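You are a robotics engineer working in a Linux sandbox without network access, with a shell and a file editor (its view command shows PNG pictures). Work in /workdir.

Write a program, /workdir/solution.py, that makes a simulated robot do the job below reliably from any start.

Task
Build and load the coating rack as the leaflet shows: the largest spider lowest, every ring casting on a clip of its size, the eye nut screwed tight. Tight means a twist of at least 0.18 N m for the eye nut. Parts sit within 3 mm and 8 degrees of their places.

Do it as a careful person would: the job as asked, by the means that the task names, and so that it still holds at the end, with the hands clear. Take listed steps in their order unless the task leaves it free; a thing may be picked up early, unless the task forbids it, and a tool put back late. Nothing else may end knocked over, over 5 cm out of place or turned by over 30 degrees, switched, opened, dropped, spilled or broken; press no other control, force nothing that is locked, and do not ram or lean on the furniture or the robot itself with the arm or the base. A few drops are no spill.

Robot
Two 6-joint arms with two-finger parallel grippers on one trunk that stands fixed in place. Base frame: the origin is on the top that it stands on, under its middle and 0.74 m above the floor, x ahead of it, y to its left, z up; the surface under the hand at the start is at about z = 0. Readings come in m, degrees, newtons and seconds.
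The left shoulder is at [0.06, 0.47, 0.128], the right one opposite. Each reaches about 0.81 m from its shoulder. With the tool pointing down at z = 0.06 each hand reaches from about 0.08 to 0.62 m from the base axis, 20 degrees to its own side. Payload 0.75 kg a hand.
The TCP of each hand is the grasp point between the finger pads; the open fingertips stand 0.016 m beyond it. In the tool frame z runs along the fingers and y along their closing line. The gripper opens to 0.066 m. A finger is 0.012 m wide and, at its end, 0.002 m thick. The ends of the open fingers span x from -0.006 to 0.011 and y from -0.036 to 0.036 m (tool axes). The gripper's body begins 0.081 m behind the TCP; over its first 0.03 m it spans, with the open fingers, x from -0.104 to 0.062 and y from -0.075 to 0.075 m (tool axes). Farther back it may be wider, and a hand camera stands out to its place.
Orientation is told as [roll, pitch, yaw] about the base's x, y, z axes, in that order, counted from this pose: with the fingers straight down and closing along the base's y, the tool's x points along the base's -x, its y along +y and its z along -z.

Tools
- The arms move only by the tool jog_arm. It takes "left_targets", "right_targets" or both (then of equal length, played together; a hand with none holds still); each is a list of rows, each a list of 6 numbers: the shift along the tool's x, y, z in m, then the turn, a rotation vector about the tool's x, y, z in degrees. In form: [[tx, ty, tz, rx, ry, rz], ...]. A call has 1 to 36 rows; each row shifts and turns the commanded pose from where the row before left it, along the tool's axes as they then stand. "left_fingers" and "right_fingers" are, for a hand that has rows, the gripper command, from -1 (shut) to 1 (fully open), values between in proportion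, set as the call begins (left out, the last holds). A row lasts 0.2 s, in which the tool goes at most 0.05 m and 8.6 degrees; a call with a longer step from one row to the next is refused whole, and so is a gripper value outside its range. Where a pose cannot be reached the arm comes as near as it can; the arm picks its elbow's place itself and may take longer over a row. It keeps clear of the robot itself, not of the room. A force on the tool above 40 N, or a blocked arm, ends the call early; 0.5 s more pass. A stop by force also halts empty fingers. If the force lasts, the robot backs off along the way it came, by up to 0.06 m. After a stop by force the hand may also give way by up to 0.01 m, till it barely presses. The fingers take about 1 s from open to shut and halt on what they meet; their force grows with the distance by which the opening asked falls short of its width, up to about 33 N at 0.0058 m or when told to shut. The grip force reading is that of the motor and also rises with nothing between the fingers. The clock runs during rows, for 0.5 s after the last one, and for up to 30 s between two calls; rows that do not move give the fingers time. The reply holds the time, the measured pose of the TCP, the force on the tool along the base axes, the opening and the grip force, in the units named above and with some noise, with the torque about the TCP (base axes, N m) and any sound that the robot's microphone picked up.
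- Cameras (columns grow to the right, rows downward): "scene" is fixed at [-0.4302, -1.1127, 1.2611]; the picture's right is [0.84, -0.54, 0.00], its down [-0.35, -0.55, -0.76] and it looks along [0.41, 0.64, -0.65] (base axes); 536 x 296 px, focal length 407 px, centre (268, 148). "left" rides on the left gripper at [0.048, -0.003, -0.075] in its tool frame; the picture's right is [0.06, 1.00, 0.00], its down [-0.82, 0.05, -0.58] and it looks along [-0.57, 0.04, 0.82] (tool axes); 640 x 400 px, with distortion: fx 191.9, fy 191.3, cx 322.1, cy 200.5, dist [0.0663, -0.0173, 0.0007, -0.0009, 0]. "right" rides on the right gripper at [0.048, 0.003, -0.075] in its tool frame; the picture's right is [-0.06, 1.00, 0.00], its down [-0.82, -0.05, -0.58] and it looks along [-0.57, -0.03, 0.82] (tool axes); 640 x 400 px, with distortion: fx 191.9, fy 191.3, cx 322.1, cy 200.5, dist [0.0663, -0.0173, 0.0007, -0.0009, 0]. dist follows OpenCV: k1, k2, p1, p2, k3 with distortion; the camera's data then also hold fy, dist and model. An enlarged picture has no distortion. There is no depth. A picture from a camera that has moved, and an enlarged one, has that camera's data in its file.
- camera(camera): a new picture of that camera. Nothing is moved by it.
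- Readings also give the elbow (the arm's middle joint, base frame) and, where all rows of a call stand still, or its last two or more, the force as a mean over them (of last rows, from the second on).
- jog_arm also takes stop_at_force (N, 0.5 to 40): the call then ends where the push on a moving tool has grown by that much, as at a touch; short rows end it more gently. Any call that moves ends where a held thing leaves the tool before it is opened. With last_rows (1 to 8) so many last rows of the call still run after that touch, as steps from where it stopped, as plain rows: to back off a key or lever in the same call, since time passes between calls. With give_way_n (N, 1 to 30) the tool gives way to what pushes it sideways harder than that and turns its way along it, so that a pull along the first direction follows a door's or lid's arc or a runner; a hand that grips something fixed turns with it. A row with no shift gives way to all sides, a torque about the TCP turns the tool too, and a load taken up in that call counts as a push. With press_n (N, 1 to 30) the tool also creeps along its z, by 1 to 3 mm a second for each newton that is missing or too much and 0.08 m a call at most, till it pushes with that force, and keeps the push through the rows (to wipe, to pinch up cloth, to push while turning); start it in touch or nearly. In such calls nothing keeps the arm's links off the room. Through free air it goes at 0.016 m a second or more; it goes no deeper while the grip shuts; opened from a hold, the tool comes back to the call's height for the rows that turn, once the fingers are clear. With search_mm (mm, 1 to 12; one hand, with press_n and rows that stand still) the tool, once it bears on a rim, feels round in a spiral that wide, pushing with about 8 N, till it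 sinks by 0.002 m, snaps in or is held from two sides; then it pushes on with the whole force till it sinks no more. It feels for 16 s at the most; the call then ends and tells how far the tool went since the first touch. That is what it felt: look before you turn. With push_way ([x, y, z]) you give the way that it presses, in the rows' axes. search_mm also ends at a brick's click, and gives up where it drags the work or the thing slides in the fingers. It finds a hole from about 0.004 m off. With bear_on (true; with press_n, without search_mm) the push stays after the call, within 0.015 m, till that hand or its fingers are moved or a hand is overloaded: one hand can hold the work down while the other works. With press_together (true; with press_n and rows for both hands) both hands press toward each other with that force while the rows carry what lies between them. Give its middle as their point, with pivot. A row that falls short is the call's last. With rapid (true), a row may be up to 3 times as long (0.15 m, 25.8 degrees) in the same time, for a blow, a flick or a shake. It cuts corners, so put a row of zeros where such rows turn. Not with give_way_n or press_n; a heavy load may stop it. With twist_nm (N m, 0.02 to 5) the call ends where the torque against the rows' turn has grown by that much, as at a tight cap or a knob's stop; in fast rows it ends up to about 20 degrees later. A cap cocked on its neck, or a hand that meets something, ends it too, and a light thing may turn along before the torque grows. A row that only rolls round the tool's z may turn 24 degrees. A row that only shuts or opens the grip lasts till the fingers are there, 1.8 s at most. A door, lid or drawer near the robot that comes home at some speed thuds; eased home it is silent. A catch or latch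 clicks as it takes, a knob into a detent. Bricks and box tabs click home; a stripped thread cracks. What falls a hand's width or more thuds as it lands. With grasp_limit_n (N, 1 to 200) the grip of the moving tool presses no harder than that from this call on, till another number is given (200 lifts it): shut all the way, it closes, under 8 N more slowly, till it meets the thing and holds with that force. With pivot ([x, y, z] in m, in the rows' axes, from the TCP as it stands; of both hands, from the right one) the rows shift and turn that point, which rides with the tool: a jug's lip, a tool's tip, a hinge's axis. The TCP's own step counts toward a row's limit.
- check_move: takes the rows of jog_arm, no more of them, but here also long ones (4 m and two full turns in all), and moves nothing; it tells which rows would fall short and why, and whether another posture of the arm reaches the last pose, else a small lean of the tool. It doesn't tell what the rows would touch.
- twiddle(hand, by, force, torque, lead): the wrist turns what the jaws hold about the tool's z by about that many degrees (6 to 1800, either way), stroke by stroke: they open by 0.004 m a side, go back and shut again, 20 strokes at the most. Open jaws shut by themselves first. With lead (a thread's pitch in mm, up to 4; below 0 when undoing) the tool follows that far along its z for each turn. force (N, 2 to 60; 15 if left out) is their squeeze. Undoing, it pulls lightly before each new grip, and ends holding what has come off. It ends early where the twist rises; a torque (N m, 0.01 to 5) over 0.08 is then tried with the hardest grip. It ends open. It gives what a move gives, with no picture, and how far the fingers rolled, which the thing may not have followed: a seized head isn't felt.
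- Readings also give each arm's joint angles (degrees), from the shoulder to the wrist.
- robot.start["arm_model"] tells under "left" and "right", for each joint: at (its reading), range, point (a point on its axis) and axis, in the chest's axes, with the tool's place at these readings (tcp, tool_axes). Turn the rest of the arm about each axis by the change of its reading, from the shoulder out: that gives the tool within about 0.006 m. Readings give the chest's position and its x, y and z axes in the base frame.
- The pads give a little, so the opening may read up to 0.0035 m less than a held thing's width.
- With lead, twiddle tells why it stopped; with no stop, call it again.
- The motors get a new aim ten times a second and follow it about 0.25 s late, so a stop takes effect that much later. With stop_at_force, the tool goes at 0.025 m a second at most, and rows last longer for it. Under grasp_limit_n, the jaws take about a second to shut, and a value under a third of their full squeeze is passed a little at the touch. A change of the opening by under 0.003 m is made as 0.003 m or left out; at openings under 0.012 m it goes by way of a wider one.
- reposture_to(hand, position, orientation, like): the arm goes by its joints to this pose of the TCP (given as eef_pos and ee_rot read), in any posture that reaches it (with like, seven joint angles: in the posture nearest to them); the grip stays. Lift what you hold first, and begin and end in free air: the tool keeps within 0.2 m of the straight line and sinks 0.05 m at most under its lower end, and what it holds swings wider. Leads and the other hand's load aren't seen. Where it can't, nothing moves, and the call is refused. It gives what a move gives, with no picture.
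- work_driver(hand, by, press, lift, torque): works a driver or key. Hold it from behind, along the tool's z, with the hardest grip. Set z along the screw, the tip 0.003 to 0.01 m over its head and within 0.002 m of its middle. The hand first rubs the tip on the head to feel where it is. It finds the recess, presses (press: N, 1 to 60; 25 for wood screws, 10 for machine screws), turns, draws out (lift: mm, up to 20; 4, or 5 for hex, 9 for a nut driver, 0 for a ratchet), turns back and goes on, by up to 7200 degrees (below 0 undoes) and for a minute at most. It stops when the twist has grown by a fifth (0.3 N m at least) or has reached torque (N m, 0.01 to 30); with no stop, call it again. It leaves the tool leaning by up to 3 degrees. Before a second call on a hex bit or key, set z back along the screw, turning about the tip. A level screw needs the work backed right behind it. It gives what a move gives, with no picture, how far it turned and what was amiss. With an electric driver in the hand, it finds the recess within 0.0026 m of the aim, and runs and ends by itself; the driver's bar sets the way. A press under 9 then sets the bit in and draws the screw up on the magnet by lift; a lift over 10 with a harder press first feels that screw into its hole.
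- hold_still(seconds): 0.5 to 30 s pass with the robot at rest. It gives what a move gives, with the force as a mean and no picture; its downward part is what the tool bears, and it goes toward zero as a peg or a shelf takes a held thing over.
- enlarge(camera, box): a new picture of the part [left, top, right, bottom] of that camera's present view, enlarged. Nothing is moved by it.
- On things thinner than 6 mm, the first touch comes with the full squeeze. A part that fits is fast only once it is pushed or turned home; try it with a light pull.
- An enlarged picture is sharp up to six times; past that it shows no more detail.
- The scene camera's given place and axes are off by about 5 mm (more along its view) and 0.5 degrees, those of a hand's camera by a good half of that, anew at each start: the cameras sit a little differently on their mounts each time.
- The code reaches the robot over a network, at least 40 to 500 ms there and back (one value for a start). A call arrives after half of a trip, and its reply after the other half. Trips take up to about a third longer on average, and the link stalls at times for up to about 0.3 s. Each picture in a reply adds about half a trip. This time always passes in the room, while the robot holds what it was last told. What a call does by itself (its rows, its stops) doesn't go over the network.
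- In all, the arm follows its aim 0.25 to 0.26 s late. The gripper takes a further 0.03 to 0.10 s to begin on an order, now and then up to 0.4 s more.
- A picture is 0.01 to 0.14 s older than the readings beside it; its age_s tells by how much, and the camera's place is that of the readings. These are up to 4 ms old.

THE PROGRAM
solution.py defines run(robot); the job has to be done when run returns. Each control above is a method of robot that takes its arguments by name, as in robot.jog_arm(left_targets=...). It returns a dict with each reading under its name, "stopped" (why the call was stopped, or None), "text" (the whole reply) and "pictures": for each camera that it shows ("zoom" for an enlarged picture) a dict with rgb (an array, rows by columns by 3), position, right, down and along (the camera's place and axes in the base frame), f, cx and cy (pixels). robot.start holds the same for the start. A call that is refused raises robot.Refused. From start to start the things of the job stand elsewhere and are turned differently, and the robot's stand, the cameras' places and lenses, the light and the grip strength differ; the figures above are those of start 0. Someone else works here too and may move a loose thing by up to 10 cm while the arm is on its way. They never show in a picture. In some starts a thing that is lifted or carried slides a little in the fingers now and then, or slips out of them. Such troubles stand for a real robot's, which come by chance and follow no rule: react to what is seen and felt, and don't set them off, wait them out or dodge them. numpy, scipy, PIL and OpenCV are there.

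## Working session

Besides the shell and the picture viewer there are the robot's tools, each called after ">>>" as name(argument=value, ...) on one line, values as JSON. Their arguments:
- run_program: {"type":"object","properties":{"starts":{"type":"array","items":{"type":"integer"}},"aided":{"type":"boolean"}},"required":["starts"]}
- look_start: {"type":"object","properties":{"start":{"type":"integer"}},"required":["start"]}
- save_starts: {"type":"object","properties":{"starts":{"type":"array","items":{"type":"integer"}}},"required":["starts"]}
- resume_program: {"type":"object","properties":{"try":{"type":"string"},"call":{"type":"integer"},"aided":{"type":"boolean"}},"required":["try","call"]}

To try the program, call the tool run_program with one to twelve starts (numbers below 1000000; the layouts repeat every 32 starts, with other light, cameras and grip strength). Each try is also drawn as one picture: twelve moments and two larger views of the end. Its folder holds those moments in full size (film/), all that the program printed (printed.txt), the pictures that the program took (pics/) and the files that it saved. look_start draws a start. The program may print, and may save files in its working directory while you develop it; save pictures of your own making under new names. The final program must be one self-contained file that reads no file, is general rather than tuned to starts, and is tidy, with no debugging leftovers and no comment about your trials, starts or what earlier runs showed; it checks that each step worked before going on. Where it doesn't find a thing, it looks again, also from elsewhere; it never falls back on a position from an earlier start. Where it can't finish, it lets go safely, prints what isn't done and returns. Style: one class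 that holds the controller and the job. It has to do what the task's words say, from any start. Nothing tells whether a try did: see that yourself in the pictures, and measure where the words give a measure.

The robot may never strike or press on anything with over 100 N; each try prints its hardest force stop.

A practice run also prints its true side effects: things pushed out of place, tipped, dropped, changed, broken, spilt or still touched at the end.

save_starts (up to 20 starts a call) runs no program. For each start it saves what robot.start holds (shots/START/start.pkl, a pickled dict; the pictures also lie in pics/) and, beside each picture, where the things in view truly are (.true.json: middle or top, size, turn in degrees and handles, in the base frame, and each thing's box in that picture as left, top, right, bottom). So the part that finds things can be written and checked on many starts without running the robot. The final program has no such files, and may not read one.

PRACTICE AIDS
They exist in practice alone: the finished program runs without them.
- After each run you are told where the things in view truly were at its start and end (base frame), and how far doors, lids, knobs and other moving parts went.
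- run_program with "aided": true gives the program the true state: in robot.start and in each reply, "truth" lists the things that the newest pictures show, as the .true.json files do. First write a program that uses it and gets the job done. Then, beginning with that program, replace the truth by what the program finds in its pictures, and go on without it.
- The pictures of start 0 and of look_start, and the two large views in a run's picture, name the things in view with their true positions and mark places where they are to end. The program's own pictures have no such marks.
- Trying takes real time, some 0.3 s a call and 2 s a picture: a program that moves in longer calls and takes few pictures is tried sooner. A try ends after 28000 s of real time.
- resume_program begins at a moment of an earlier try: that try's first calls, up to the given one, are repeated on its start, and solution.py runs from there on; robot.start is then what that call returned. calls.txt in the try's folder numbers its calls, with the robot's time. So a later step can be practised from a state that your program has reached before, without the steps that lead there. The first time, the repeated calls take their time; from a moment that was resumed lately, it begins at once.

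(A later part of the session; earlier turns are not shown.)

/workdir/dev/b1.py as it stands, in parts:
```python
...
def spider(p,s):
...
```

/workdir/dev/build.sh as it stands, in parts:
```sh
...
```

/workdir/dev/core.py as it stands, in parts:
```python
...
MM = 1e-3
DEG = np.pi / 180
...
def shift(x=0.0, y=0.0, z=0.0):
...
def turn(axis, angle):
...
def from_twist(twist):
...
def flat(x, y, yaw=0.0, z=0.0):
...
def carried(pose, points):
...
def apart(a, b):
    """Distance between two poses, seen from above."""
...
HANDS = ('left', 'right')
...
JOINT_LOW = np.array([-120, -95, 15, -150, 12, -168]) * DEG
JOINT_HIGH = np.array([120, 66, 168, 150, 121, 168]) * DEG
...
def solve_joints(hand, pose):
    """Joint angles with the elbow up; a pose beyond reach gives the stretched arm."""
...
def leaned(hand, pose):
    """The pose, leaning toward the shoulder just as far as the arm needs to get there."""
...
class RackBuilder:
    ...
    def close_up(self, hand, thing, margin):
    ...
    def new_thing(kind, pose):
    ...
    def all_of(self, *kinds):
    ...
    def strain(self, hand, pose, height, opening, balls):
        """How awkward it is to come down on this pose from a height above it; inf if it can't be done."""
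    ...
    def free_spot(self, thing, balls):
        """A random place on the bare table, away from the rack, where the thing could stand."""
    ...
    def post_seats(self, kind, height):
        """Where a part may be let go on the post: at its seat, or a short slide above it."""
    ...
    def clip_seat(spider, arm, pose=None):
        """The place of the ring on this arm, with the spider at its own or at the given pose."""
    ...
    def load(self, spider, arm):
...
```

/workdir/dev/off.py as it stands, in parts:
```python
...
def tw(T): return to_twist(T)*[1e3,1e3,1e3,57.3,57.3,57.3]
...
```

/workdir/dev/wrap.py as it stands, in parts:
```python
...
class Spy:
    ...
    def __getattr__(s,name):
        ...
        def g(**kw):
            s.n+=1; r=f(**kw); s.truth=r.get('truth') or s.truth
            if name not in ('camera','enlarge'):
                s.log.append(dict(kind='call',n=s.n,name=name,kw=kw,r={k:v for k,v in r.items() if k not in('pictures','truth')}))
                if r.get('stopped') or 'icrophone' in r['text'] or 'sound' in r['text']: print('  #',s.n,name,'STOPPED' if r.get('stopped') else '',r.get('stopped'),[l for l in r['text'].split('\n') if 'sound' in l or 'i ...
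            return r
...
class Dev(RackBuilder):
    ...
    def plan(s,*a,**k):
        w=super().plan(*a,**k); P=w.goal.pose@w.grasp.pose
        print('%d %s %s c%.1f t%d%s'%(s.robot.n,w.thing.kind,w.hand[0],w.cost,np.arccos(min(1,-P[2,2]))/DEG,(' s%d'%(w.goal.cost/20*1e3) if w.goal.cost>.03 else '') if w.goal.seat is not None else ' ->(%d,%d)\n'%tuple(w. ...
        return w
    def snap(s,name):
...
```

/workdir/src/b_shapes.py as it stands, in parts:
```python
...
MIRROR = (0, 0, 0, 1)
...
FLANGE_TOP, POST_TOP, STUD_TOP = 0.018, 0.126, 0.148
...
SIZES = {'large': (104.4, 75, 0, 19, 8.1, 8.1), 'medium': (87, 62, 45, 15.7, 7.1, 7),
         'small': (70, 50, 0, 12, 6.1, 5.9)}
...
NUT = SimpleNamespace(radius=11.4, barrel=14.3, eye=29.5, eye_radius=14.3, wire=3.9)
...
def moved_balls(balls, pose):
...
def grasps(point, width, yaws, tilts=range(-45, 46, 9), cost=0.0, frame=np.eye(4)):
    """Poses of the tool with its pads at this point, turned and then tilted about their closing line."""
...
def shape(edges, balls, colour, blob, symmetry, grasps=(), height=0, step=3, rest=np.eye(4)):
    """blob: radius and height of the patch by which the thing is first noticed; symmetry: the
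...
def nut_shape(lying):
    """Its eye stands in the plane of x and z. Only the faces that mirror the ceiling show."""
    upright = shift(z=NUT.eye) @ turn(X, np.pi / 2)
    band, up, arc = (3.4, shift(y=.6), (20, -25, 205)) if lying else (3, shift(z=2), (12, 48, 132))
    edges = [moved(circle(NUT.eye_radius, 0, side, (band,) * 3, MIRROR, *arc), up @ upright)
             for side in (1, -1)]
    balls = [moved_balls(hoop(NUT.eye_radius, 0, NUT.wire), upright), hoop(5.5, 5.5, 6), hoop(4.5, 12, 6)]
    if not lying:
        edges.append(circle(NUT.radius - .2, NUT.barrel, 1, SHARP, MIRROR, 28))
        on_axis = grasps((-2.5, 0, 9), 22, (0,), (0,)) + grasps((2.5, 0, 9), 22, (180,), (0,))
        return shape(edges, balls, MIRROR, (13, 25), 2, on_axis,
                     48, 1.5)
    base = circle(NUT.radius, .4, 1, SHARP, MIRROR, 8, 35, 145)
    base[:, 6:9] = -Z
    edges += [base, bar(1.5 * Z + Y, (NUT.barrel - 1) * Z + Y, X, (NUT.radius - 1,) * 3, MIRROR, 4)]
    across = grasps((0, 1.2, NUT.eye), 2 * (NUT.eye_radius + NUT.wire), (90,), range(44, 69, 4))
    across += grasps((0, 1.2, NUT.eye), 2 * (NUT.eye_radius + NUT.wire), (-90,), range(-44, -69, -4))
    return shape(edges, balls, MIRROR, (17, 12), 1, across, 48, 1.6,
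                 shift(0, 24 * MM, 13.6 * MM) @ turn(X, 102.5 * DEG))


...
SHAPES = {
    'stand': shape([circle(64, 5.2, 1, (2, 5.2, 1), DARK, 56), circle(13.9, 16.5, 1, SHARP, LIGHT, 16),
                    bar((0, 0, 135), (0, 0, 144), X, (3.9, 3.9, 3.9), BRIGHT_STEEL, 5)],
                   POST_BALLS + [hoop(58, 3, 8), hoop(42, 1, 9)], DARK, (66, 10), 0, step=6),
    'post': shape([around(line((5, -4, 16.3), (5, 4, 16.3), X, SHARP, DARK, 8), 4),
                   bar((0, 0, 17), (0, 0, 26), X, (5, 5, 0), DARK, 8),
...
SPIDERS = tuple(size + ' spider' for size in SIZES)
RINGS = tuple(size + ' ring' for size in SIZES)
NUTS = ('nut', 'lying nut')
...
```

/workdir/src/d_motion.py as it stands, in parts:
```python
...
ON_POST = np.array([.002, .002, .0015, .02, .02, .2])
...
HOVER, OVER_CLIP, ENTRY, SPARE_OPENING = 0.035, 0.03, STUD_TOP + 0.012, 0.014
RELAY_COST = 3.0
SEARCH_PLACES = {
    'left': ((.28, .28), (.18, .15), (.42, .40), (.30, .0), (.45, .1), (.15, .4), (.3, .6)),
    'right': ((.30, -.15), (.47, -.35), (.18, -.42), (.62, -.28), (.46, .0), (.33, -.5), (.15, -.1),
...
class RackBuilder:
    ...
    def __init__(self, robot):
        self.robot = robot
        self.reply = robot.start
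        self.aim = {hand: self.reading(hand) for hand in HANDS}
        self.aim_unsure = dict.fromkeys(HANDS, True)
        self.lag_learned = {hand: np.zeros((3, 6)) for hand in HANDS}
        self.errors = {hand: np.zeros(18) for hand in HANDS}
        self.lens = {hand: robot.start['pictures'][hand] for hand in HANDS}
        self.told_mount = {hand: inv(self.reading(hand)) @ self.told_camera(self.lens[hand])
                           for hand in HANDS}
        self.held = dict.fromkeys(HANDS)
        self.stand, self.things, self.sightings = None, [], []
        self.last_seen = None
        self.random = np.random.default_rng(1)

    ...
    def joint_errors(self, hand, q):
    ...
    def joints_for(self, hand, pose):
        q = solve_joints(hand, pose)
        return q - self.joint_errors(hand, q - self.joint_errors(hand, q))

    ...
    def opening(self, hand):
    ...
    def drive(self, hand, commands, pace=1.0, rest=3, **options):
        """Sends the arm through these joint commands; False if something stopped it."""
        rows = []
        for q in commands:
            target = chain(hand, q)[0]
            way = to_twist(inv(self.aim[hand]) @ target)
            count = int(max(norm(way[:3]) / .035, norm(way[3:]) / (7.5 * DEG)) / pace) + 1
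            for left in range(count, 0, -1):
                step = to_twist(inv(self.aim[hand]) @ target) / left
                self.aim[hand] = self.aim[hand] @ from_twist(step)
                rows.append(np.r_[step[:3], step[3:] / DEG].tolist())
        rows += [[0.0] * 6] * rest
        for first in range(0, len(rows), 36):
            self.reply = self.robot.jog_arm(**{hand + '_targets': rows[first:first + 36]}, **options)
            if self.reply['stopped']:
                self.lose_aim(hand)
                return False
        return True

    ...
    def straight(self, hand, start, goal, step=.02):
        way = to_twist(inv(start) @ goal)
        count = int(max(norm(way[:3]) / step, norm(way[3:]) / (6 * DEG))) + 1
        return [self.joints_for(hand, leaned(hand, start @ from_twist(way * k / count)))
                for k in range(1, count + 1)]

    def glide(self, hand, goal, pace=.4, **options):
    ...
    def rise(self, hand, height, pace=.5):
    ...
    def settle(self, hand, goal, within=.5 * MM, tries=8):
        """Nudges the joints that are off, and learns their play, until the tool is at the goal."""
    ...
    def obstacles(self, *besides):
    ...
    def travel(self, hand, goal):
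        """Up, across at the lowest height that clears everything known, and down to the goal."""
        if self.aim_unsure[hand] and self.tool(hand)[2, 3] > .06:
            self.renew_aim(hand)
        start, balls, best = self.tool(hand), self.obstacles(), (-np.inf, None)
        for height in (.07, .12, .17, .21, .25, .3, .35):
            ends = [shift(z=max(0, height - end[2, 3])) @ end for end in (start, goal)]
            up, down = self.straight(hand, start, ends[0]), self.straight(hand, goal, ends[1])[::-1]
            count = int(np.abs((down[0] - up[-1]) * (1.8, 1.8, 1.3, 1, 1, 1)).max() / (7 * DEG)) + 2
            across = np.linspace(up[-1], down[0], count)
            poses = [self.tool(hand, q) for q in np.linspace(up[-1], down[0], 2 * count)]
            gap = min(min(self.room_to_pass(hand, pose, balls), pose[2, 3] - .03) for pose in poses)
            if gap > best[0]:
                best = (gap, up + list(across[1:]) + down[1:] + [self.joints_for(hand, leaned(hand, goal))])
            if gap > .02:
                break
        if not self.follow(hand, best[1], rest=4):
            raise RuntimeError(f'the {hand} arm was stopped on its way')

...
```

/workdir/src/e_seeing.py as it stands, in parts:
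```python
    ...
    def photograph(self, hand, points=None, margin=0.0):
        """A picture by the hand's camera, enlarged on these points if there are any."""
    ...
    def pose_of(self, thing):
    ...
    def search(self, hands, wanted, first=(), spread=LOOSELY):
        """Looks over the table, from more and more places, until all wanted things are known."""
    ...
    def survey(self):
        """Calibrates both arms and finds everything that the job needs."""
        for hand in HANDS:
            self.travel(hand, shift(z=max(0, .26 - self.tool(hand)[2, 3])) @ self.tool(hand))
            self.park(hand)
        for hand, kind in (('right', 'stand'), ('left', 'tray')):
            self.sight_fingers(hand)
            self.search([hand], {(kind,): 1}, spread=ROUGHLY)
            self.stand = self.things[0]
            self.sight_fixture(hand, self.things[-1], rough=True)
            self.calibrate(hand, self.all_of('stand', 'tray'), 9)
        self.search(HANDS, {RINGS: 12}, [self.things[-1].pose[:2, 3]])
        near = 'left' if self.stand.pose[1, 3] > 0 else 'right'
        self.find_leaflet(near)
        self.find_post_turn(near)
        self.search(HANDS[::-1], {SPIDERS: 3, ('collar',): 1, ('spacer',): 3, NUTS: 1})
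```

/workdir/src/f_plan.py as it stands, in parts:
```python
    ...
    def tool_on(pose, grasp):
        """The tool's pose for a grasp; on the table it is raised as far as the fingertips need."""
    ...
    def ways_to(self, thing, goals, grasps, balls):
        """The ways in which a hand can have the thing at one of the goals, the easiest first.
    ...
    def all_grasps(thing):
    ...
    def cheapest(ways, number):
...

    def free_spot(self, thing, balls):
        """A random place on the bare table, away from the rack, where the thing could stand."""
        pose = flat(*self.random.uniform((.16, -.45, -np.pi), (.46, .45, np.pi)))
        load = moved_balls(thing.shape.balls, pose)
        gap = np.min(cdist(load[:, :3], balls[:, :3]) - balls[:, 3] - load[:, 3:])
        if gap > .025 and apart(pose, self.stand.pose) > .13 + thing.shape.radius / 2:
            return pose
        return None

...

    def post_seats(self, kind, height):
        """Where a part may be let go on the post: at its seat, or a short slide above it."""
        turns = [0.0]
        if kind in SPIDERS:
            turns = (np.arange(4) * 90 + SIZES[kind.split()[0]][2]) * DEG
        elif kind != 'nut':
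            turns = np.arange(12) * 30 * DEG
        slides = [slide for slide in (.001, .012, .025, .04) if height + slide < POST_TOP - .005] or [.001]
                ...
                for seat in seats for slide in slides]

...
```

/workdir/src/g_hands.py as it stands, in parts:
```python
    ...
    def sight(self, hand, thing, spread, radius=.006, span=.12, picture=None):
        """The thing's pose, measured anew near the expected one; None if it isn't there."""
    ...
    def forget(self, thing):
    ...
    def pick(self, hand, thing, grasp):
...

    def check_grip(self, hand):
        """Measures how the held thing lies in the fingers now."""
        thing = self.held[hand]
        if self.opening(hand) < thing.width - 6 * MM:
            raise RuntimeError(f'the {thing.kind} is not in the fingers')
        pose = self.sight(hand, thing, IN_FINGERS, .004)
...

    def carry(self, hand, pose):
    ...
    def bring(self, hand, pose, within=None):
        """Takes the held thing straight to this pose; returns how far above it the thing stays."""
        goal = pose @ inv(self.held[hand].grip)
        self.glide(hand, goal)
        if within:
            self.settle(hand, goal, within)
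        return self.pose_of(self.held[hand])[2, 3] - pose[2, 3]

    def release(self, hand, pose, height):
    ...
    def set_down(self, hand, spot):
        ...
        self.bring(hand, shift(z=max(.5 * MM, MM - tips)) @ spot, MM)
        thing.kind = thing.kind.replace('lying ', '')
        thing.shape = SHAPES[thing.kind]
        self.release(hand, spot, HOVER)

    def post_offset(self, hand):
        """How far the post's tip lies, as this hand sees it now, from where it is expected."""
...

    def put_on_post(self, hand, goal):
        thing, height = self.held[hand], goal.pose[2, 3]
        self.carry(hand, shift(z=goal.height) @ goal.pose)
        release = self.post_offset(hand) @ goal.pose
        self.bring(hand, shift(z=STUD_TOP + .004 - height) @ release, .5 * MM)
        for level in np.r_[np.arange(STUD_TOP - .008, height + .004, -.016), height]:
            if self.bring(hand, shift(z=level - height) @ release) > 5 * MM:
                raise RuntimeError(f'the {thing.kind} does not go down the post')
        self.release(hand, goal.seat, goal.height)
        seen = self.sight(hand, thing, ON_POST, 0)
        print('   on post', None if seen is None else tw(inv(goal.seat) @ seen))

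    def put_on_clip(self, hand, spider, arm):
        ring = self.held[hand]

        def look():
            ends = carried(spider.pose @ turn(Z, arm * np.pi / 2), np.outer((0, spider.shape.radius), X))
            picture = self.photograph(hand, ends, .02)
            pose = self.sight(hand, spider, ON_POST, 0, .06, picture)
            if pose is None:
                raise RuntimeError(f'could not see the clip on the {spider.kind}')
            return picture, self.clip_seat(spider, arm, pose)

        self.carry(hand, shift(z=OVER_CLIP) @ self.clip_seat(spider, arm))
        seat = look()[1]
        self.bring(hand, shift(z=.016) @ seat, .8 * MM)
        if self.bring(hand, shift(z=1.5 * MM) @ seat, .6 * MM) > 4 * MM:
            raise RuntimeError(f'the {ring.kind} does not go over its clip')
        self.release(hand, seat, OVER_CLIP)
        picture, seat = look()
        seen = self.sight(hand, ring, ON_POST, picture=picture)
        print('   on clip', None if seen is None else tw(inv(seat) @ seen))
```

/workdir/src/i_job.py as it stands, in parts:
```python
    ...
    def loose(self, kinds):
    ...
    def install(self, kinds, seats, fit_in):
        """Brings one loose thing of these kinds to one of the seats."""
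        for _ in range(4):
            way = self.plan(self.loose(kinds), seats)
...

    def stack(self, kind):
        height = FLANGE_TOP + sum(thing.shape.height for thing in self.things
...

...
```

```bash
cd /workdir; cat > dev/c.py <<'E'
"""c.py run a:b : the calls"""
from off import *
L=load(sys.argv[1]); a,b=map(int,sys.argv[2].split(':'))
for e in L:
    if not a<=e['n']<=b: continue
    if e['kind']=='call':
        h='left' if 'left_targets' in e['kw'] or e['kw'].get('hand')=='left' else 'right'; r=e['r']
        print(e['n'],e['name'][:3],h[0],len(e['kw'].get(h+'_targets',[])),{k:v for k,v in e['kw'].items() if 'targets' not in k and e['name']=='jog_arm'} or '','t%.0f'%r['time_s'],(np.array(r[h+'_eef_pos'])*1e3).round(1),r[h+'_ee_rot'],'F',r[h+'_wrist_force'],'T',r[h+'_torque'],'w',r[h+'_gripper_width'],r[h+'_finger_force'],(r['stopped'] or '')[:70])
    if e['kind']=='fit': print('    ',e['n'],e['what'],'%.2f'%e['share'],e['count'],'moved',tw(inv(e['before'])@e['pose']).round(1))
    if e['kind']=='settle': print('     settle',e['calls'],e['ok'],e['err'].round(1))
E
python3 dev/c.py 019 334:343; python3 - <<'E'
import sys; sys.path.insert(0,'/workdir/dev')
from off import *
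L=load('019'); print([e for e in L if e['kind']=='call'][-1]['r']['text'][:400])
print([(e['calls'],int(e['ok']),round(norm(e['err'][:3]),1)) for e in L if e['kind']=='settle'])
E
```

```text
     334 spacer 0.88 29 moved [ 0.8  1.2  1.  -0.4  0.2  0. ]
335 jog r 2 {'right_fingers': 0.15151515151515138} t644 [309.2  10.  179.9] [-1.2, -17.1, 61.1] F [0.0, 0.7, -1.0] T [0.07, -0.07, 0.02] w 0.0375 0.0 
336 jog r 31  t651 [ 276.  -396.4   57.6] [-2.3, 18.3, 14.9] F [0.5, -0.2, 1.0] T [-0.05, 0.07, 0.02] w 0.0375 0.2 
     337 medium spider 0.97 111 moved [ 0.9  1.6  0.2  0.1 -0.1  0. ]
338 jog r 6  t653 [ 278.1 -395.8   34.5] [-2.2, 18.2, 15.0] F [-0.4, 0.6, 0.7] T [-0.04, 0.06, -0.01] w 0.0375 0.0 
     settle 0 True [-0.2  0.3 -0.6 -0.  -0.2  0. ]
     339 medium spider 0.95 104 moved [-0.1  0.3 -0.   0.   0.  -0. ]
340 jog r 6  t656 [ 278.  -395.7   22.9] [-2.2, 18.3, 15.0] F [1.2, 0.2, 1.2] T [0.0, 0.05, 0.02] w 0.0375 0.0 
341 jog r 4  t657 [ 277.8 -395.8   22.7] [-2.2, 18.3, 15.0] F [0.2, 0.0, 0.4] T [0.02, 0.04, 0.02] w 0.0375 0.0 
     settle 1 True [ 0.2  0.  -0.6  0.  -0.1  0.1]
342 jog r 2 {'right_fingers': -1.0} t658 [ 277.4 -395.9   21.9] [-2.2, 18.2, 15.0] F [2.9, 0.2, 7.7] T [0.05, 0.19, -0.04] w 0.024 28.1 
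343 jog r 7  t660 [ 276.1 -396.1   56.7] [-2.2, 18.2, 14.9] F [-0.3, 0.7, -1.3] T [-0.01, -0.09, 0.01] w 0.0 20.1 stopped in row 7 (right hand): the held thing left the tool; the comma
time_s: 660.0
left_eef_pos: [0.2523, 0.4705, 0.2709]
left_ee_rot: [1.3, -0.9, 2.6]
left_wrist_force: [0.3, -0.4, 0.1]
left_mean force: [-0.15, -0.58, -0.16]
left_torque: [0.01, -0.05, 0.02]
left_gripper_width: 0.0489
left_finger_force: 0.1
left_joint angles: [1.2, -31.3, 0.0, 110.7, -1.3, 99.8, 3.5]
left_elbow: [-0.045, 0.4721, 0.415]
right_eef_pos: [0.2761, -0.3961, 0.0567]
right_ee_rot: [-2.2, 1
[(0, 1, np.float64(0.4)), (0, 1, np.float64(0.5)), (1, 1, np.float64(0.7)), (8, 1, np.float64(1.9)), (0, 1, np.float64(0.5)), (2, 1, np.float64(0.5)), (1, 1, np.float64(0.5)), (1, 1, np.float64(0.5)), (0, 1, np.float64(0.4)), (5, 1, np.float64(0.6)), (4, 1, np.float64(0.6)), (3, 1, np.float64(0.4)), (2, 1, np.float64(1.1)), (4, 1, np.float64(0.3)), (6, 1, np.float64(1.1)), (4, 1, np.float64(1.4)), (1, 1, np.float64(0.4)), (5, 1, np.float64(0.5)), (1, 1, np.float64(0.5)), (1, 1, np.float64(1.2)), (2, 1, np.float64(0.3)), (8, 1, np.float64(1.0)), (0, 1, np.float64(0.7)), (1, 1, np.float64(0.7))]
```

```bash
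cd /workdir; python3 - <<'E'
def sub(path,a,b):
    s=open(path).read(); assert s.count(a)==1,(path,a,s.count(a)); open(path,'w').write(s.replace(a,b))
G='/workdir/src/g_hands.py'
sub(G,'''        if self.opening(hand) < thing.width - 6 * MM:
            raise''','''        if not self.holding(hand):
            raise''')
sub(G,'''    def check_grip(self, hand):''','''    def holding(self, hand):
        return self.held[hand] is not None and self.opening(hand) > self.held[hand].width / 2

    def check_grip(self, hand):''')
sub(G,'''        """Takes the held thing straight to this pose; returns how far above it the thing stays."""
        goal = pose @ inv(self.held[hand].grip)
        self.glide(hand, goal)
        if within:
            self.settle(hand, goal, within)
        return self.pose_of(self.held[hand])[2, 3] - pose[2, 3]
''','''        """Takes the held thing straight to this pose; False if something holds it up."""
        thing = self.held[hand]
        goal = pose @ inv(thing.grip)
        if self.glide(hand, goal) and within:
            self.settle(hand, goal, within)
        if not self.holding(hand):
            raise RuntimeError(f'the {thing.kind} is not in the fingers')
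        short = self.pose_of(thing)[2, 3] - pose[2, 3]
        return short + self.reply[hand + '_wrist_force'][2] * .5 * MM < 5 * MM
''')
s=open(G).read(); a=s.index("    def put_on_post")
s=s[:a]+'''    def put_on_post(self, hand, goal):
        thing, height = self.held[hand], goal.pose[2, 3]
        self.carry(hand, shift(z=goal.height) @ goal.pose)
        release = self.post_offset(hand) @ goal.pose
        self.bring(hand, shift(z=STUD_TOP + .004 - height) @ release, .5 * MM)
        levels = np.r_[STUD_TOP - .006, STUD_TOP - .016, np.arange(POST_TOP - .005, 0, -.018)]
        for level in np.r_[levels[levels > height + .004], height]:
            if not any(self.bring(hand, shift(z=level - height) @ release @ turn(Z, wiggle * DEG))
                       for wiggle in (0, 4, -4, 0)):
                raise RuntimeError(f'the {thing.kind} does not go down the post')
        self.release(hand, goal.seat, goal.height)
        seen = self.sight(hand, thing, ON_POST, 0)
        print('   on post', None if seen is None else tw(inv(goal.seat) @ seen))

    def put_on_clip(self, hand, spider, arm):
        ring = self.held[hand]

        def look():
            ends = carried(spider.pose @ turn(Z, arm * np.pi / 2), np.outer((0, spider.shape.radius), X))
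            picture = self.photograph(hand, ends, .02)
            pose = self.sight(hand, spider, ON_POST, 0, .06, picture)
            if pose is None:
                raise RuntimeError(f'could not see the clip on the {spider.kind}')
            return picture, self.clip_seat(spider, arm, pose)

        self.carry(hand, shift(z=OVER_CLIP) @ self.clip_seat(spider, arm))
        seat = look()[1]
        self.bring(hand, shift(z=.016) @ seat, .8 * MM)
        if not self.bring(hand, shift(z=1.5 * MM) @ seat, .8 * MM):
            raise RuntimeError(f'the {ring.kind} does not go over its clip')
        self.release(hand, seat, OVER_CLIP)
        picture, seat = look()
        seen = self.sight(hand, ring, ON_POST, picture=picture)
        print('   on clip', None if seen is None else tw(inv(seat) @ seen))

    def put_away(self, hand):
        """Frees the hand: lifts it off the rack and sets what it still holds on a bare spot."""
        tool = self.tool(hand)
        self.rise(hand, max(.02, ENTRY + .03 - tool[2, 3]) if apart(tool, self.stand.pose) < .05 else .03)
        thing = self.held[hand]
        if thing is None:
            return
        if self.holding(hand):
            balls = self.obstacles()
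            spots = [self.free_spot(thing, balls) for _ in range(600)]
            spot = min((spot @ thing.shape.rest for spot in spots if spot is not None), key=lambda spot:
                       self.strain(hand, spot @ inv(thing.grip), HOVER, thing.width + SPARE_OPENING, balls))
            self.travel(hand, shift(z=HOVER) @ spot @ inv(thing.grip))
            self.glide(hand, shift(z=4 * MM) @ spot @ inv(thing.grip))
        self.release(hand, self.pose_of(thing), HOVER)
        self.forget(thing)
'''
open(G,'w').write(s)
J='/workdir/src/i_job.py'
s=open(J).read(); a=s.index("        for _ in range(4):"); b=s.index("    def stack")
s=s[:a]+'''        for _ in range(10):
            hands = HANDS if self.last_seen[1] > 0 else HANDS[::-1]
            self.search(hands, STOCK, [self.last_seen])
            way = self.plan(self.loose(kinds), seats)
            try:
                self.pick(way.hand, way.thing, way.grasp)
                if way.goal.seat is None:
                    self.set_down(way.hand, way.goal.pose)
                    continue
                fit_in(way.hand, way.goal)
                way.thing.fitted = True
                return way.thing
            except RuntimeError as trouble:
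                print(f'Trying again: {trouble}.')
                self.put_away(way.hand)
        raise RuntimeError(f'the {kinds[0]} would not go to its place')

'''+s[b:]
open(J,'w').write(s)
sub('/workdir/src/d_motion.py',"self.last_seen = None","self.last_seen = np.zeros(2)")
sub('/workdir/src/d_motion.py',"RELAY_COST = 3.0\n","RELAY_COST = 3.0\nSTOCK = {RINGS: 12, SPIDERS: 3, ('collar',): 1, ('spacer',): 3, NUTS: 1}\n")
sub('/workdir/src/e_seeing.py',"self.search(HANDS[::-1], {SPIDERS: 3, ('collar',): 1, ('spacer',): 3, NUTS: 1})","self.search(HANDS[::-1], STOCK)")
E
cat > dev/x5.py <<'E'
def tr(b,*names):
    print('    truth',[(t['name'][:8],t.get('centre'),t['yaw'],t['tilt']) for t in b.robot.truth if any(n in t['name'] for n in names) and norm(np.array(t['centre'][:2])-b.stand.pose[:2,3])<.11])
def experiment(b):
    b.last_seen=np.zeros(2)
    for size in list(SIZES)[1:]:
        b.stack('spacer'); sp=b.stack(size+' spider')
        for arm in range(4): b.load(sp,arm)
        b.snap(size)
    b.stack('collar'); b.snap('collar'); tr(b,'')
    seats=b.post_seats('nut',.136)
    w=b.plan(b.loose(NUTS),seats); b.pick(w.hand,w.thing,w.grasp); b.snap('nut1'); b.set_down(w.hand,w.goal.pose); b.snap('stood')
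    w=b.plan(b.loose(NUTS),seats); b.pick(w.hand,w.thing,w.grasp); b.snap('nut2'); print(b.opening(w.hand),tw(w.grasp.pose@w.thing.grip))
E
dev/build.sh dev/x5.py runs/019_start11 'large'
```

```text
resume at call 300
```

>>> resume_program(try="019_start11", call=300, aided=true)

```text
start 11: the program ran to its end; ended at 1289 s after 400 calls; force stops 0; side effects: none; picture: runs/020_start11/film.png
truly, at the start (base frame, m): spacer middle [0.427, -0.327, 0.008], turned -91.0 degrees; large spider middle [0.285, -0.225, 0.01], turned -45.0 degrees; large ring casting middle [0.255, 0.439, 0.023], turned -10.0 degrees; large ring casting middle [0.243, 0.374, 0.023], turned -10.0 degrees; large ring casting middle [0.232, 0.309, 0.023], turned -10.0 degrees; large ring casting middle [0.221, 0.244, 0.023], turned -10.0 degrees; spacer middle [0.395, -0.383, 0.008], turned -90.0 degrees; medium spider middle [0.27, -0.395, 0.01], turned -45.0 degrees; medium ring casting middle [0.332, 0.426, 0.023], turned -10.0 degrees; medium ring casting middle [0.32, 0.361, 0.023], turned -10.0 degrees; medium ring casting middle [0.309, 0.296, 0.023], turned -10.0 degrees; medium ring casting middle [0.298, 0.231, 0.023], turned -10.0 degrees; spacer middle [0.422, -0.55, 0.008], turned 75.0 degrees; small spider middle [0.445, -0.205, 0.01], turned -45.0 degrees; small ring casting middle [0.399, 0.414, 0.023], turned -10.0 degrees; small ring casting middle [0.387, 0.349, 0.023], turned -10.0 degrees
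truly, at the end (base frame, m): large spider middle [0.31, 0.01, 0.044], turned -91.0 degrees; large ring casting middle [0.308, 0.085, 0.039], turned 89.0 degrees; large ring casting middle [0.385, 0.011, 0.039], turned 0.0 degrees; large ring casting middle [0.311, -0.066, 0.039], turned -89.0 degrees; large ring casting middle [0.235, 0.009, 0.039], turned 178.0 degrees; medium spider middle [0.31, 0.01, 0.08], turned -135.0 degrees; medium ring casting middle [0.352, 0.055, 0.075], turned 45.0 degrees; medium ring casting middle [0.265, 0.052, 0.075], turned 133.0 degrees; medium ring casting middle [0.354, -0.033, 0.075], turned -45.0 degrees; medium ring casting middle [0.267, -0.035, 0.075], turned -135.0 degrees; spacer middle [0.31, 0.01, 0.026], turned 127.0 degrees; small spider middle [0.31, 0.01, 0.116], turned -90.0 degrees; small ring casting middle [0.309, 0.06, 0.111], turned 91.0 degrees; small ring casting middle [0.26, 0.009, 0.111], turned -179.0 degrees; small ring casting middle [0.312, -0.04, 0.111], turned -90.0 degrees; small ring casting middle [0.361, 0.012, 0.111], turned 1.0 degrees
300 spacer r c1.8 t18 s12   on post [ 0.8 -0.1  0.7 -0.1  0.1  0. ]
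338 medium spider r c1.4 t18 s12   on post [-0.1  0.3 -0.6  0.2 -0.4 -0. ]
367 medium ring l c2.6 t0   on clip [-0.2  0.1  3.2 -0.2 -1.6  0.1]
390 medium ring l c5.4 t10   on clip [-0.2 -0.3  1.  -0.4 -0.5 -0.8]
416 medium ring l c1.5 t14   on clip [ 0.4  0.2  1.9  0.1  0.8 -0.2]
436 medium ring l c2.1 t19   on clip [-0.4 -0.4  1.8 -0.   0.8 -2.8]
471 spacer r c1.0 t18   on post [ 0.4  0.8  0.6 -0.1  0.1  0. ]
509 small spider r c0.8 t18   on post [-0.1  0.2 -0.7 -0.2  0.  -0.1]
541 small ring l c1.8 t10   on clip [ 1.8  0.5  0.6  0.2  0.7 -0. ]
564 small ring l c1.6 t4   on clip [-0.3  0.   0.9  0.4 -0.   2. ]
585 small ring l c1.5 t4   on clip [-0.  -0.1  0.8  0.  -0.2  4.2]
607 small ring l c2.6 t10   on clip [ 0.1  0.4  0.8 -0.4  0.6 -0.1]
650 collar r c0.7 t18   on post [-0.1 -0.5 -0.5 -0.  -0.1 -0. ]
    truth [('spacer', [0.31, 0.011, 0.062], 62.0, 0), ('large sp', [0.31, 0.01, 0.044], -91.0, 0), ('large ri', [0.308, 0.085, 0.039], 89.0, 0), ('large ri', [0.385, 0.011, 0.039], 0.0, 0), ('large ri', [0.311, -0.066, 0.039], -89.0, 0), ('large ri', [0.235, 0.009, 0.039], 178.0, 0), ('spacer', [0.31, 0.01, 0.098], 63.0, 0), ('medium s', [0.31, 0.01, 0.08], -135.0, 0), ('medium r', [0.352, 0.055, 0.075], 45.0, 0), ('medium r', [0.265, 0.052, 0.075], 133.0, 0), ('medium r', [0.354, -0.033, 0.075], -45.0, 0), ('medium r', [0.267, -0.035, 0.075], -135.0, 0), ('spacer', [0.31, 0.01, 0.026], 127.0, 0), ('small sp', [0.31, 0.01, 0.116], -90.0, 0), ('small ri', [0.309, 0.06, 0.111], 91.0, 0), ('small ri', [0.26, 0.009, 0.111], -179.0, 0)]
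676 lying nut r c15.2 t59 ->(194,-83)
Traceback (most recent call last):
  File "solution.py", line 1388, in run
    try: experiment(b)
         ~~~~~~~~~~^^^
  File "solution.py", line 1402, in experiment
    w=b.plan(b.loose(NUTS),seats); b.pick(w.hand,w.thing,w.grasp); b.snap('nut1'); b.set_down(w.hand,w.goal.pose); b.snap('stood')
                                   ~~~~~~^^^^^^^^^^^^^^^^^^^^^^^^
  File "solution.py", line 1195, in pick
    self.check_grip(hand)
    ~~~~~~~~~~~~~~~^^^^^^
  File "solution.py", line 1204, in check_grip
    raise RuntimeError(f'the {thing.kind} is not in the fingers')
RuntimeError: the lying nut is not in the fingers
cpu 14 calls 700
```

```bash
cd /workdir; python3 dev/c.py 020 677:700; python3 dev/v.py 020_start11 676:700 3 .8
```

```text
677 jog r 2 {'right_fingers': 0.5272727272727271} t1257 [309.7   7.7 175.8] [-1.5, -17.1, 61.4] F [0.8, 1.0, -0.2] T [0.04, -0.01, 0.01] w 0.0508 0.1 
678 jog r 29  t1261 [ 455.  -420.   167.3] [-2.9, 38.3, -5.9] F [-2.7, 0.1, -0.3] T [-0.03, -0.08, 0.03] w 0.0508 0.0 
     679 lying nut 0.88 49 moved [ 0.6  1.   1.2 -0.  -1.   0.2]
680 jog r 24  t1262 [ 453.8 -419.9  168.4] [-3.1, 38.7, -6.1] F [0.3, 0.6, -0.4] T [-0.03, -0.01, -0.01] w 0.0508 0.0 
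681 jog r 4  t1264 [ 453.8 -419.9  168.5] [-3.1, 38.7, -6.1] F [0.8, 0.6, -0.5] T [-0.02, -0.02, 0.01] w 0.0508 0.0 
682 jog r 4  t1265 [ 454.1 -419.8  168.1] [-3.1, 38.5, -6.1] F [2.3, 0.0, 1.3] T [-0.03, 0.09, -0.03] w 0.0508 0.2 
683 jog r 4  t1267 [ 453.8 -420.5  166.2] [-3.2, 38.6, -6.0] F [1.5, 0.6, 0.7] T [0.05, 0.05, 0.0] w 0.0508 0.1 
684 jog r 4  t1268 [ 454.  -422.   165.5] [-3.2, 38.5, -5.9] F [1.6, 0.8, 1.2] T [-0.02, 0.05, -0.02] w 0.0508 0.1 
685 jog r 4  t1270 [ 453.4 -422.8  163.3] [-3.2, 38.7, -5.9] F [1.9, -0.5, 1.0] T [0.0, 0.05, -0.01] w 0.0508 0.1 
686 jog r 4  t1271 [ 452.8 -422.6  162. ] [-3.0, 38.8, -5.7] F [2.3, 0.2, -0.2] T [-0.03, 0.06, -0.01] w 0.0508 0.1 
687 jog r 4  t1272 [ 452.3 -423.3  160. ] [-3.1, 39.0, -5.7] F [2.8, 0.7, 0.9] T [0.04, 0.07, -0.04] w 0.0508 0.1 
688 jog r 4  t1274 [ 451.8 -423.   159.2] [-2.7, 39.2, -5.6] F [0.2, 0.1, 0.1] T [0.0, -0.06, 0.02] w 0.0508 0.1 
     settle 8 False [ 89.1  12.1 -95.6   1.4  -2.2  -2.6]
     689 lying nut 0.86 48 moved [-0.2 -0.2  0.2  0.   0.3 -0. ]
690 jog r 25  t1275 [ 449.9 -423.1  163.5] [-2.9, 40.0, -5.7] F [0.7, 0.3, -1.7] T [0.0, -0.04, 0.0] w 0.0508 0.0 
691 jog r 4  t1277 [ 449.9 -423.1  163.9] [-2.9, 39.9, -5.7] F [2.0, 0.0, -0.4] T [0.01, -0.01, 0.03] w 0.0508 0.1 
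692 jog r 4  t1278 [ 449.7 -425.   164.4] [-3.7, 39.8, -6.0] F [0.8, -0.2, -1.0] T [0.0, -0.07, -0.01] w 0.0508 0.1 
693 jog r 4  t1280 [ 449.9 -423.4  164.8] [-3.1, 39.8, -5.8] F [0.3, 0.0, -0.5] T [0.01, -0.08, -0.02] w 0.0508 0.0 
694 jog r 4  t1281 [ 449.9 -423.4  165.1] [-3.1, 39.8, -5.8] F [0.8, 0.6, -1.8] T [0.03, -0.07, 0.01] w 0.0508 0.1 
695 jog r 4  t1282 [ 449.8 -424.4  165.5] [-3.2, 39.7, -5.5] F [2.2, -1.1, -0.4] T [0.04, 0.04, -0.01] w 0.0508 0.0 
696 jog r 4  t1284 [ 449.9 -425.2  165.2] [-3.6, 39.6, -5.8] F [2.2, 0.6, -0.4] T [0.02, 0.0, 0.0] w 0.0508 0.0 
697 jog r 4  t1285 [ 449.6 -421.6  166.1] [-2.4, 39.8, -5.5] F [0.2, -0.1, -1.4] T [-0.02, -0.01, -0.03] w 0.0508 0.2 
698 jog r 4  t1287 [ 450.1 -424.7  166.2] [-3.6, 39.5, -5.9] F [2.0, -0.3, -0.3] T [0.05, 0.02, -0.01] w 0.0508 0.0 
     settle 8 False [ 103.1   10.2 -108.9    2.    -1.8   -2.2]
699 jog r 2 {'right_fingers': -1.0} t1288 [ 450.  -424.7  166.4] [-3.6, 39.5, -5.9] F [2.6, -0.2, -0.1] T [0.0, 0.05, 0.02] w 0.0 16.6 
700 jog r 16  t1289 [ 449.9 -424.7  166.7] [-3.6, 39.5, -6.0] F [2.6, 0.9, -0.7] T [0.01, -0.1, 0.02] w 0.0 16.5 
```

View /workdir/view/a.png

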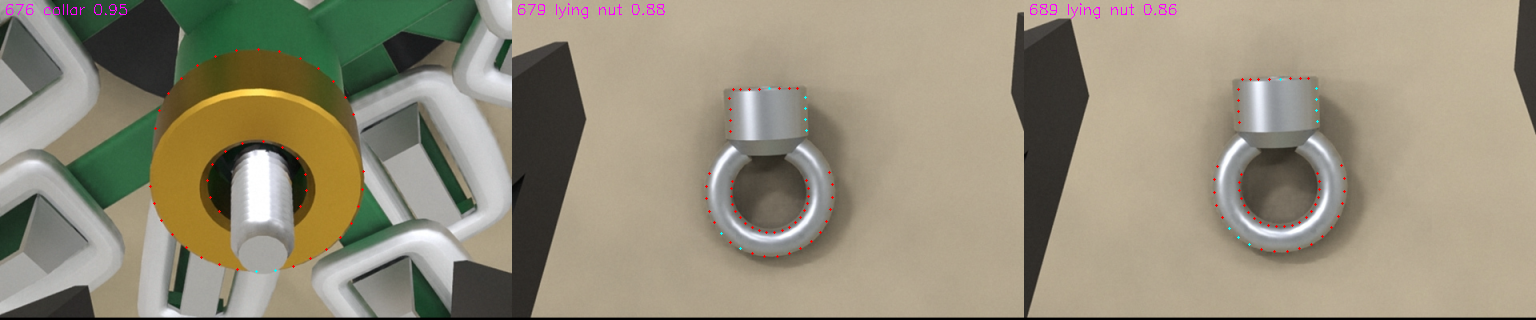

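View /workdir/runs/020_start11/film.png

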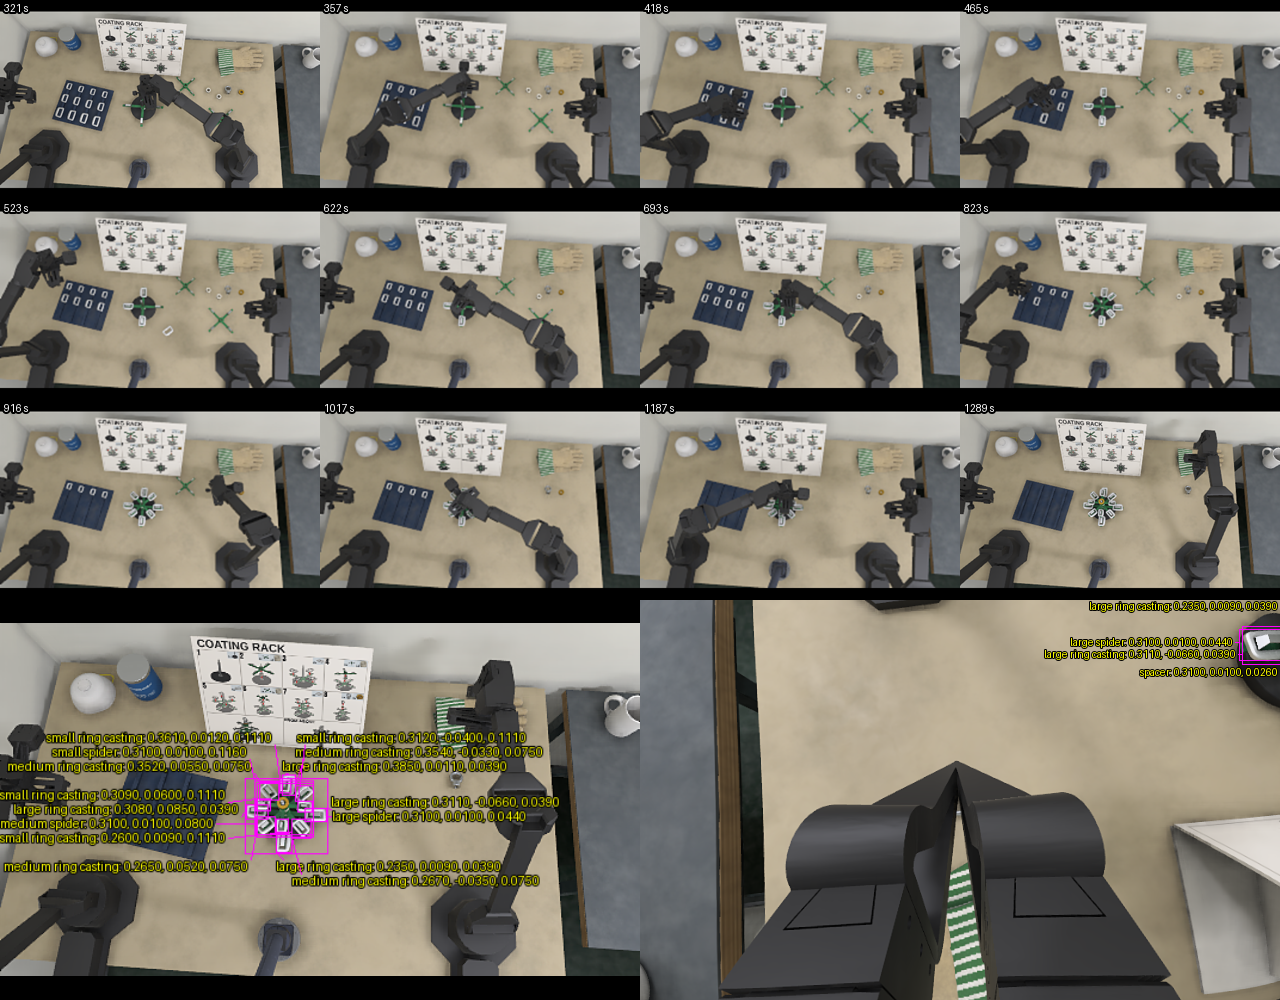

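```bash
cd /workdir; python3 - <<'E'
import sys; sys.path.insert(0,'/workdir/dev')
from off import *
L=load('020')
for e in L:
    if e['kind']=='call' and e['n'] in (678,680,690,700):
        r=e['r']; print(e['n'],r['right_joint angles'],[l for l in r['text'].split('\n') if not l.startswith(('left_','right_','chest','time'))], [k for k in r if not k.startswith(('left_','right_'))])
import pickle
S=pickle.load(open('shots/11/start.pkl','rb')); print([(j['at'],j['range']) for j in S['arm_model']['right']['joints']] if 'joints' in S['arm_model']['right'] else S['arm_model']['right'])
E
```

```text
678 [5.2, 35.2, 0.0, 57.7, 4.9, 125.3, 11.5] ['right hand out of reach, approached as far as the arm can: row 19 (row 19: joint 5 at its end (1 is at the shoulder); short by 0.016 m and 3.0 degrees)', "right joints allow a turn about the tool's z of: [160.0, -180.0]"] ['stopped', 'text', 'time_s', 'right hand out of reach, approached as far as the arm can', "right joints allow a turn about the tool's z of", 'chest position', 'chest axes']
680 [5.2, 35.2, 0.0, 57.7, 4.9, 125.7, 11.7] ['right hand out of reach, approached as far as the arm can: row 1 (row 1: joint 5 at its end (1 is at the shoulder); short by 0.008 m and 0.0 degrees)', "right joints allow a turn about the tool's z of: [160.0, -180.0]"] ['stopped', 'text', 'time_s', 'right hand out of reach, approached as far as the arm can', "right joints allow a turn about the tool's z of", 'chest position', 'chest axes']
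690 [4.9, 35.1, 0.0, 59.3, 4.8, 125.4, 10.8] ['right hand out of reach, approached as far as the arm can: row 2 (row 2: joint 5 at its end (1 is at the shoulder); short by 0.014 m and 0.0 degrees)', "right joints allow a turn about the tool's z of: [160.0, -180.0]"] ['stopped', 'text', 'time_s', 'right hand out of reach, approached as far as the arm can', "right joints allow a turn about the tool's z of", 'chest position', 'chest axes']
700 [4.9, 34.7, 0.0, 59.1, 4.1, 125.6, 10.7] ['right hand out of reach, approached as far as the arm can: row 1 (row 1: joint 5 at its end (1 is at the shoulder); short by 0.014 m and 0.0 degrees)', "right joints allow a turn about the tool's z of: [160.0, -180.0]"] ['stopped', 'text', 'time_s', 'right hand out of reach, approached as far as the arm can', "right joints allow a turn about the tool's z of", 'chest position', 'chest axes']
{'at': [51.5, 14.8, 0.0, 64.08, 0.02, 102.07, 51.21], 'range': [[-175.0, 175.0], [-104.0, 70.0], [0.0, 0.0], [2.0, 178.0], [-175.0, 175.0], [-105.0, 126.0], [-175.0, 175.0]], 'point': [[0.06, -0.47, -0.048], [0.06, -0.47, 0.0], [0.06, -0.47, 0.0], [0.1435, -0.365, 0.2749], [0.2657, -0.2114, 0.3134], [0.3268, -0.1346, 0.3327], [0.3257, -0.1359, 0.228]], 'axis': [[0.0, 0.0, 1.0], [-0.7826, 0.6225, 0.0], [0.0, 0.0, 0.0], [-0.7826, 0.6225, 0.0], [0.6108, 0.7679, 0.1929], [-0.7827, 0.6224, 0.0003], [-0.0106, -0.0128, -0.9999]], 'slides': [False, False, False, False, False, False, False], 'tcp': [0.3247, -0.1372, 0.133], 'tool_axes': [[-0.9999, -0.0043, 0.0099], [-0.0044, 0.9999, -0.0128], [-0.0098, -0.0128, -0.9999]]}
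```

```bash
cd /workdir; python3 - <<'E'
def sub(path,a,b):
    s=open(path).read(); assert s.count(a)==1,(path,a,s.count(a)); open(path,'w').write(s.replace(a,b))
D='/workdir/src/d_motion.py'; F='/workdir/src/f_plan.py'; B='/workdir/src/b_shapes.py'
sub(D,"            if self.reply['stopped']:","            if self.reply['stopped'] or 'out of reach' in self.reply['text']:")
sub(D,"""        q = solve_joints(hand, pose)
        return q - self.joint_errors(hand, q - self.joint_errors(hand, q))""","""        q = solve_joints(hand, leaned(hand, pose))
        return np.clip(q - self.joint_errors(hand, q - self.joint_errors(hand, q)), JOINT_LOW, JOINT_HIGH)""")
sub(D,"""        return [self.joints_for(hand, leaned(hand, start @ from_twist(way * k / count)))
                for k in range(1, count + 1)]""","""        return [self.joints_for(hand, start @ from_twist(way * k / count)) for k in range(1, count + 1)]""")
sub(D,"[self.joints_for(hand, leaned(hand, goal))]","[self.joints_for(hand, goal)]")
s=open(F).read(); a=s.index("    def free_spot"); b=s.index("    def post_seats")
s=s[:a]+'''    def free_spots(self, shape, balls, number):
        """Random places on the bare table, away from the rack, where such a thing could be set down."""
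        spots = []
        for _ in range(30 * number):
            pose = flat(*self.random.uniform((.16, -.5, -np.pi), (.46, .5, np.pi))) @ shape.rest
            load = moved_balls(shape.balls, pose)
            if (apart(pose, self.stand.pose) > .14 + shape.radius / 2
                    and np.min(cdist(load[:, :3], balls[:, :3]) - balls[:, 3] - load[:, 3:]) > .025):
                spots.append(self.goal(pose))
            if len(spots) == number:
                break
        return spots

    def on_the_way(self, thing, seats, balls, number):
        """Free spots as goals, each with the cost of going on from there to one of the seats."""
        puts = self.cheapest(self.ways_to(thing, seats, self.all_grasps(thing), balls), 10)
        spots = self.free_spots(thing.shape, balls, number)
        for spot in spots:
            onward = self.ways_to(thing, [spot], puts, balls)
            spot.cost = RELAY_COST + (onward[0].cost if onward else 30 + 10 * abs(spot.pose[1, 3]))
        return spots

    def plan(self, things, seats):
        """The easiest move of one of these things to a seat, or else to a spot on the way there."""
        if things[0].kind == 'lying nut':
            balls = self.obstacles(things[0])
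            seats = self.on_the_way(self.new_thing('nut', None), seats, balls, 150)
        direct, picks = [], []
        for thing in things:
            balls = self.obstacles(thing)
            picks += self.ways_to(thing, [self.goal(thing.pose)], self.all_grasps(thing), balls)
            own = [way for way in picks if way.thing is thing]
            direct += self.ways_to(thing, seats, self.cheapest(own, 60), balls)
        if not picks:
            raise RuntimeError(f'no hand can get at the {things[0].kind}')
        best = min(direct, key=lambda way: way.cost, default=None)
        if best is None or best.cost > RELAY_COST + min(seat.cost for seat in seats) + 1:
            thing = min(picks, key=lambda way: way.cost).thing
            balls, own = self.obstacles(thing), [way for way in picks if way.thing is thing]
            spots = self.on_the_way(thing, seats, balls, 150)
            best = min(direct + self.ways_to(thing, spots, self.cheapest(own, 10), balls),
                       key=lambda way: way.cost, default=None)
        if best is None:
            raise RuntimeError(f'no way to bring the {things[0].kind} to its place')
        return best

'''+s[b:]
open(F,'w').write(s)
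G='/workdir/src/g_hands.py'
sub(G,"""            spots = [self.free_spot(thing, balls) for _ in range(600)]
            spot = min((spot @ thing.shape.rest for spot in spots if spot is not None), key=lambda spot:""","""            spot = min((spot.pose for spot in self.free_spots(thing.shape, balls, 150)), key=lambda spot:""")
sub(G,"""        thing.kind = thing.kind.replace('lying ', '')
        thing.shape = SHAPES[thing.kind]
""","""        if thing.kind in NUTS and spot[2, 2] > .5:
            thing.kind, thing.shape = 'nut', SHAPES['nut']
""")
s=open(B).read(); a=s.index("    across = grasps("); b=s.index("    return shape(edges, balls, MIRROR, (17, 12)")
s=s[:a]+'''    across = grasps((0, 1.2, NUT.eye), 2 * (NUT.eye_radius + NUT.wire), (0, 180), range(-44, 45, 4),
                    frame=turn(X, -102.5 * DEG) @ turn(Z, np.pi / 2))
'''+s[b:]
open(B,'w').write(s)
sub('/workdir/dev/wrap.py',"if r.get('stopped') or","if 'out of reach' in r['text']: print('  #',s.n,[l[50:160] for l in r['text'].split('\\n') if 'out of reach' in l])\n                if r.get('stopped') or")
sub('/workdir/dev/wrap.py',"if w.goal.cost>.03 else","if w.goal.cost>.03 and w.goal.seat is not None else")
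E
cat > dev/x6.py <<'E'
def tr(b): print('    truth',[(t['name'][:8],t.get('centre'),t['yaw'],t['tilt']) for t in b.robot.truth if 'nut' in t['name']])
def experiment(b):
    b.last_seen=np.zeros(2); t=b.all_of(*NUTS)[0]; h='right'
    g=[g for g in t.shape.grasps if g.cost==0][0]
    for g in t.shape.grasps:
        if g.cost==0: print(b.strain(h,b.tool_on(t.pose,g),HOVER,.05,b.obstacles(t)))
    g=min([g for g in t.shape.grasps if g.cost==0],key=lambda g:b.strain(h,b.tool_on(t.pose,g),HOVER,.05,b.obstacles(t)))
    try: b.pick(h,t,g)
    except RuntimeError as e: print(e)
    print(b.opening(h),b.reply[h+'_finger_force'],tw(g.pose@t.grip)); tr(b); b.snap('lifted')
    for F in (20,10,6,4,3,2):
        b.drive(h,[],rest=6,grasp_limit_n=F,right_fingers=-1.0); b.close_up(h,t,.02); print(F,b.opening(h),b.reply[h+'_finger_force']); tr(b)
E
dev/build.sh dev/x6.py runs/020_start11 collar
```

```text
resume at call 676
```

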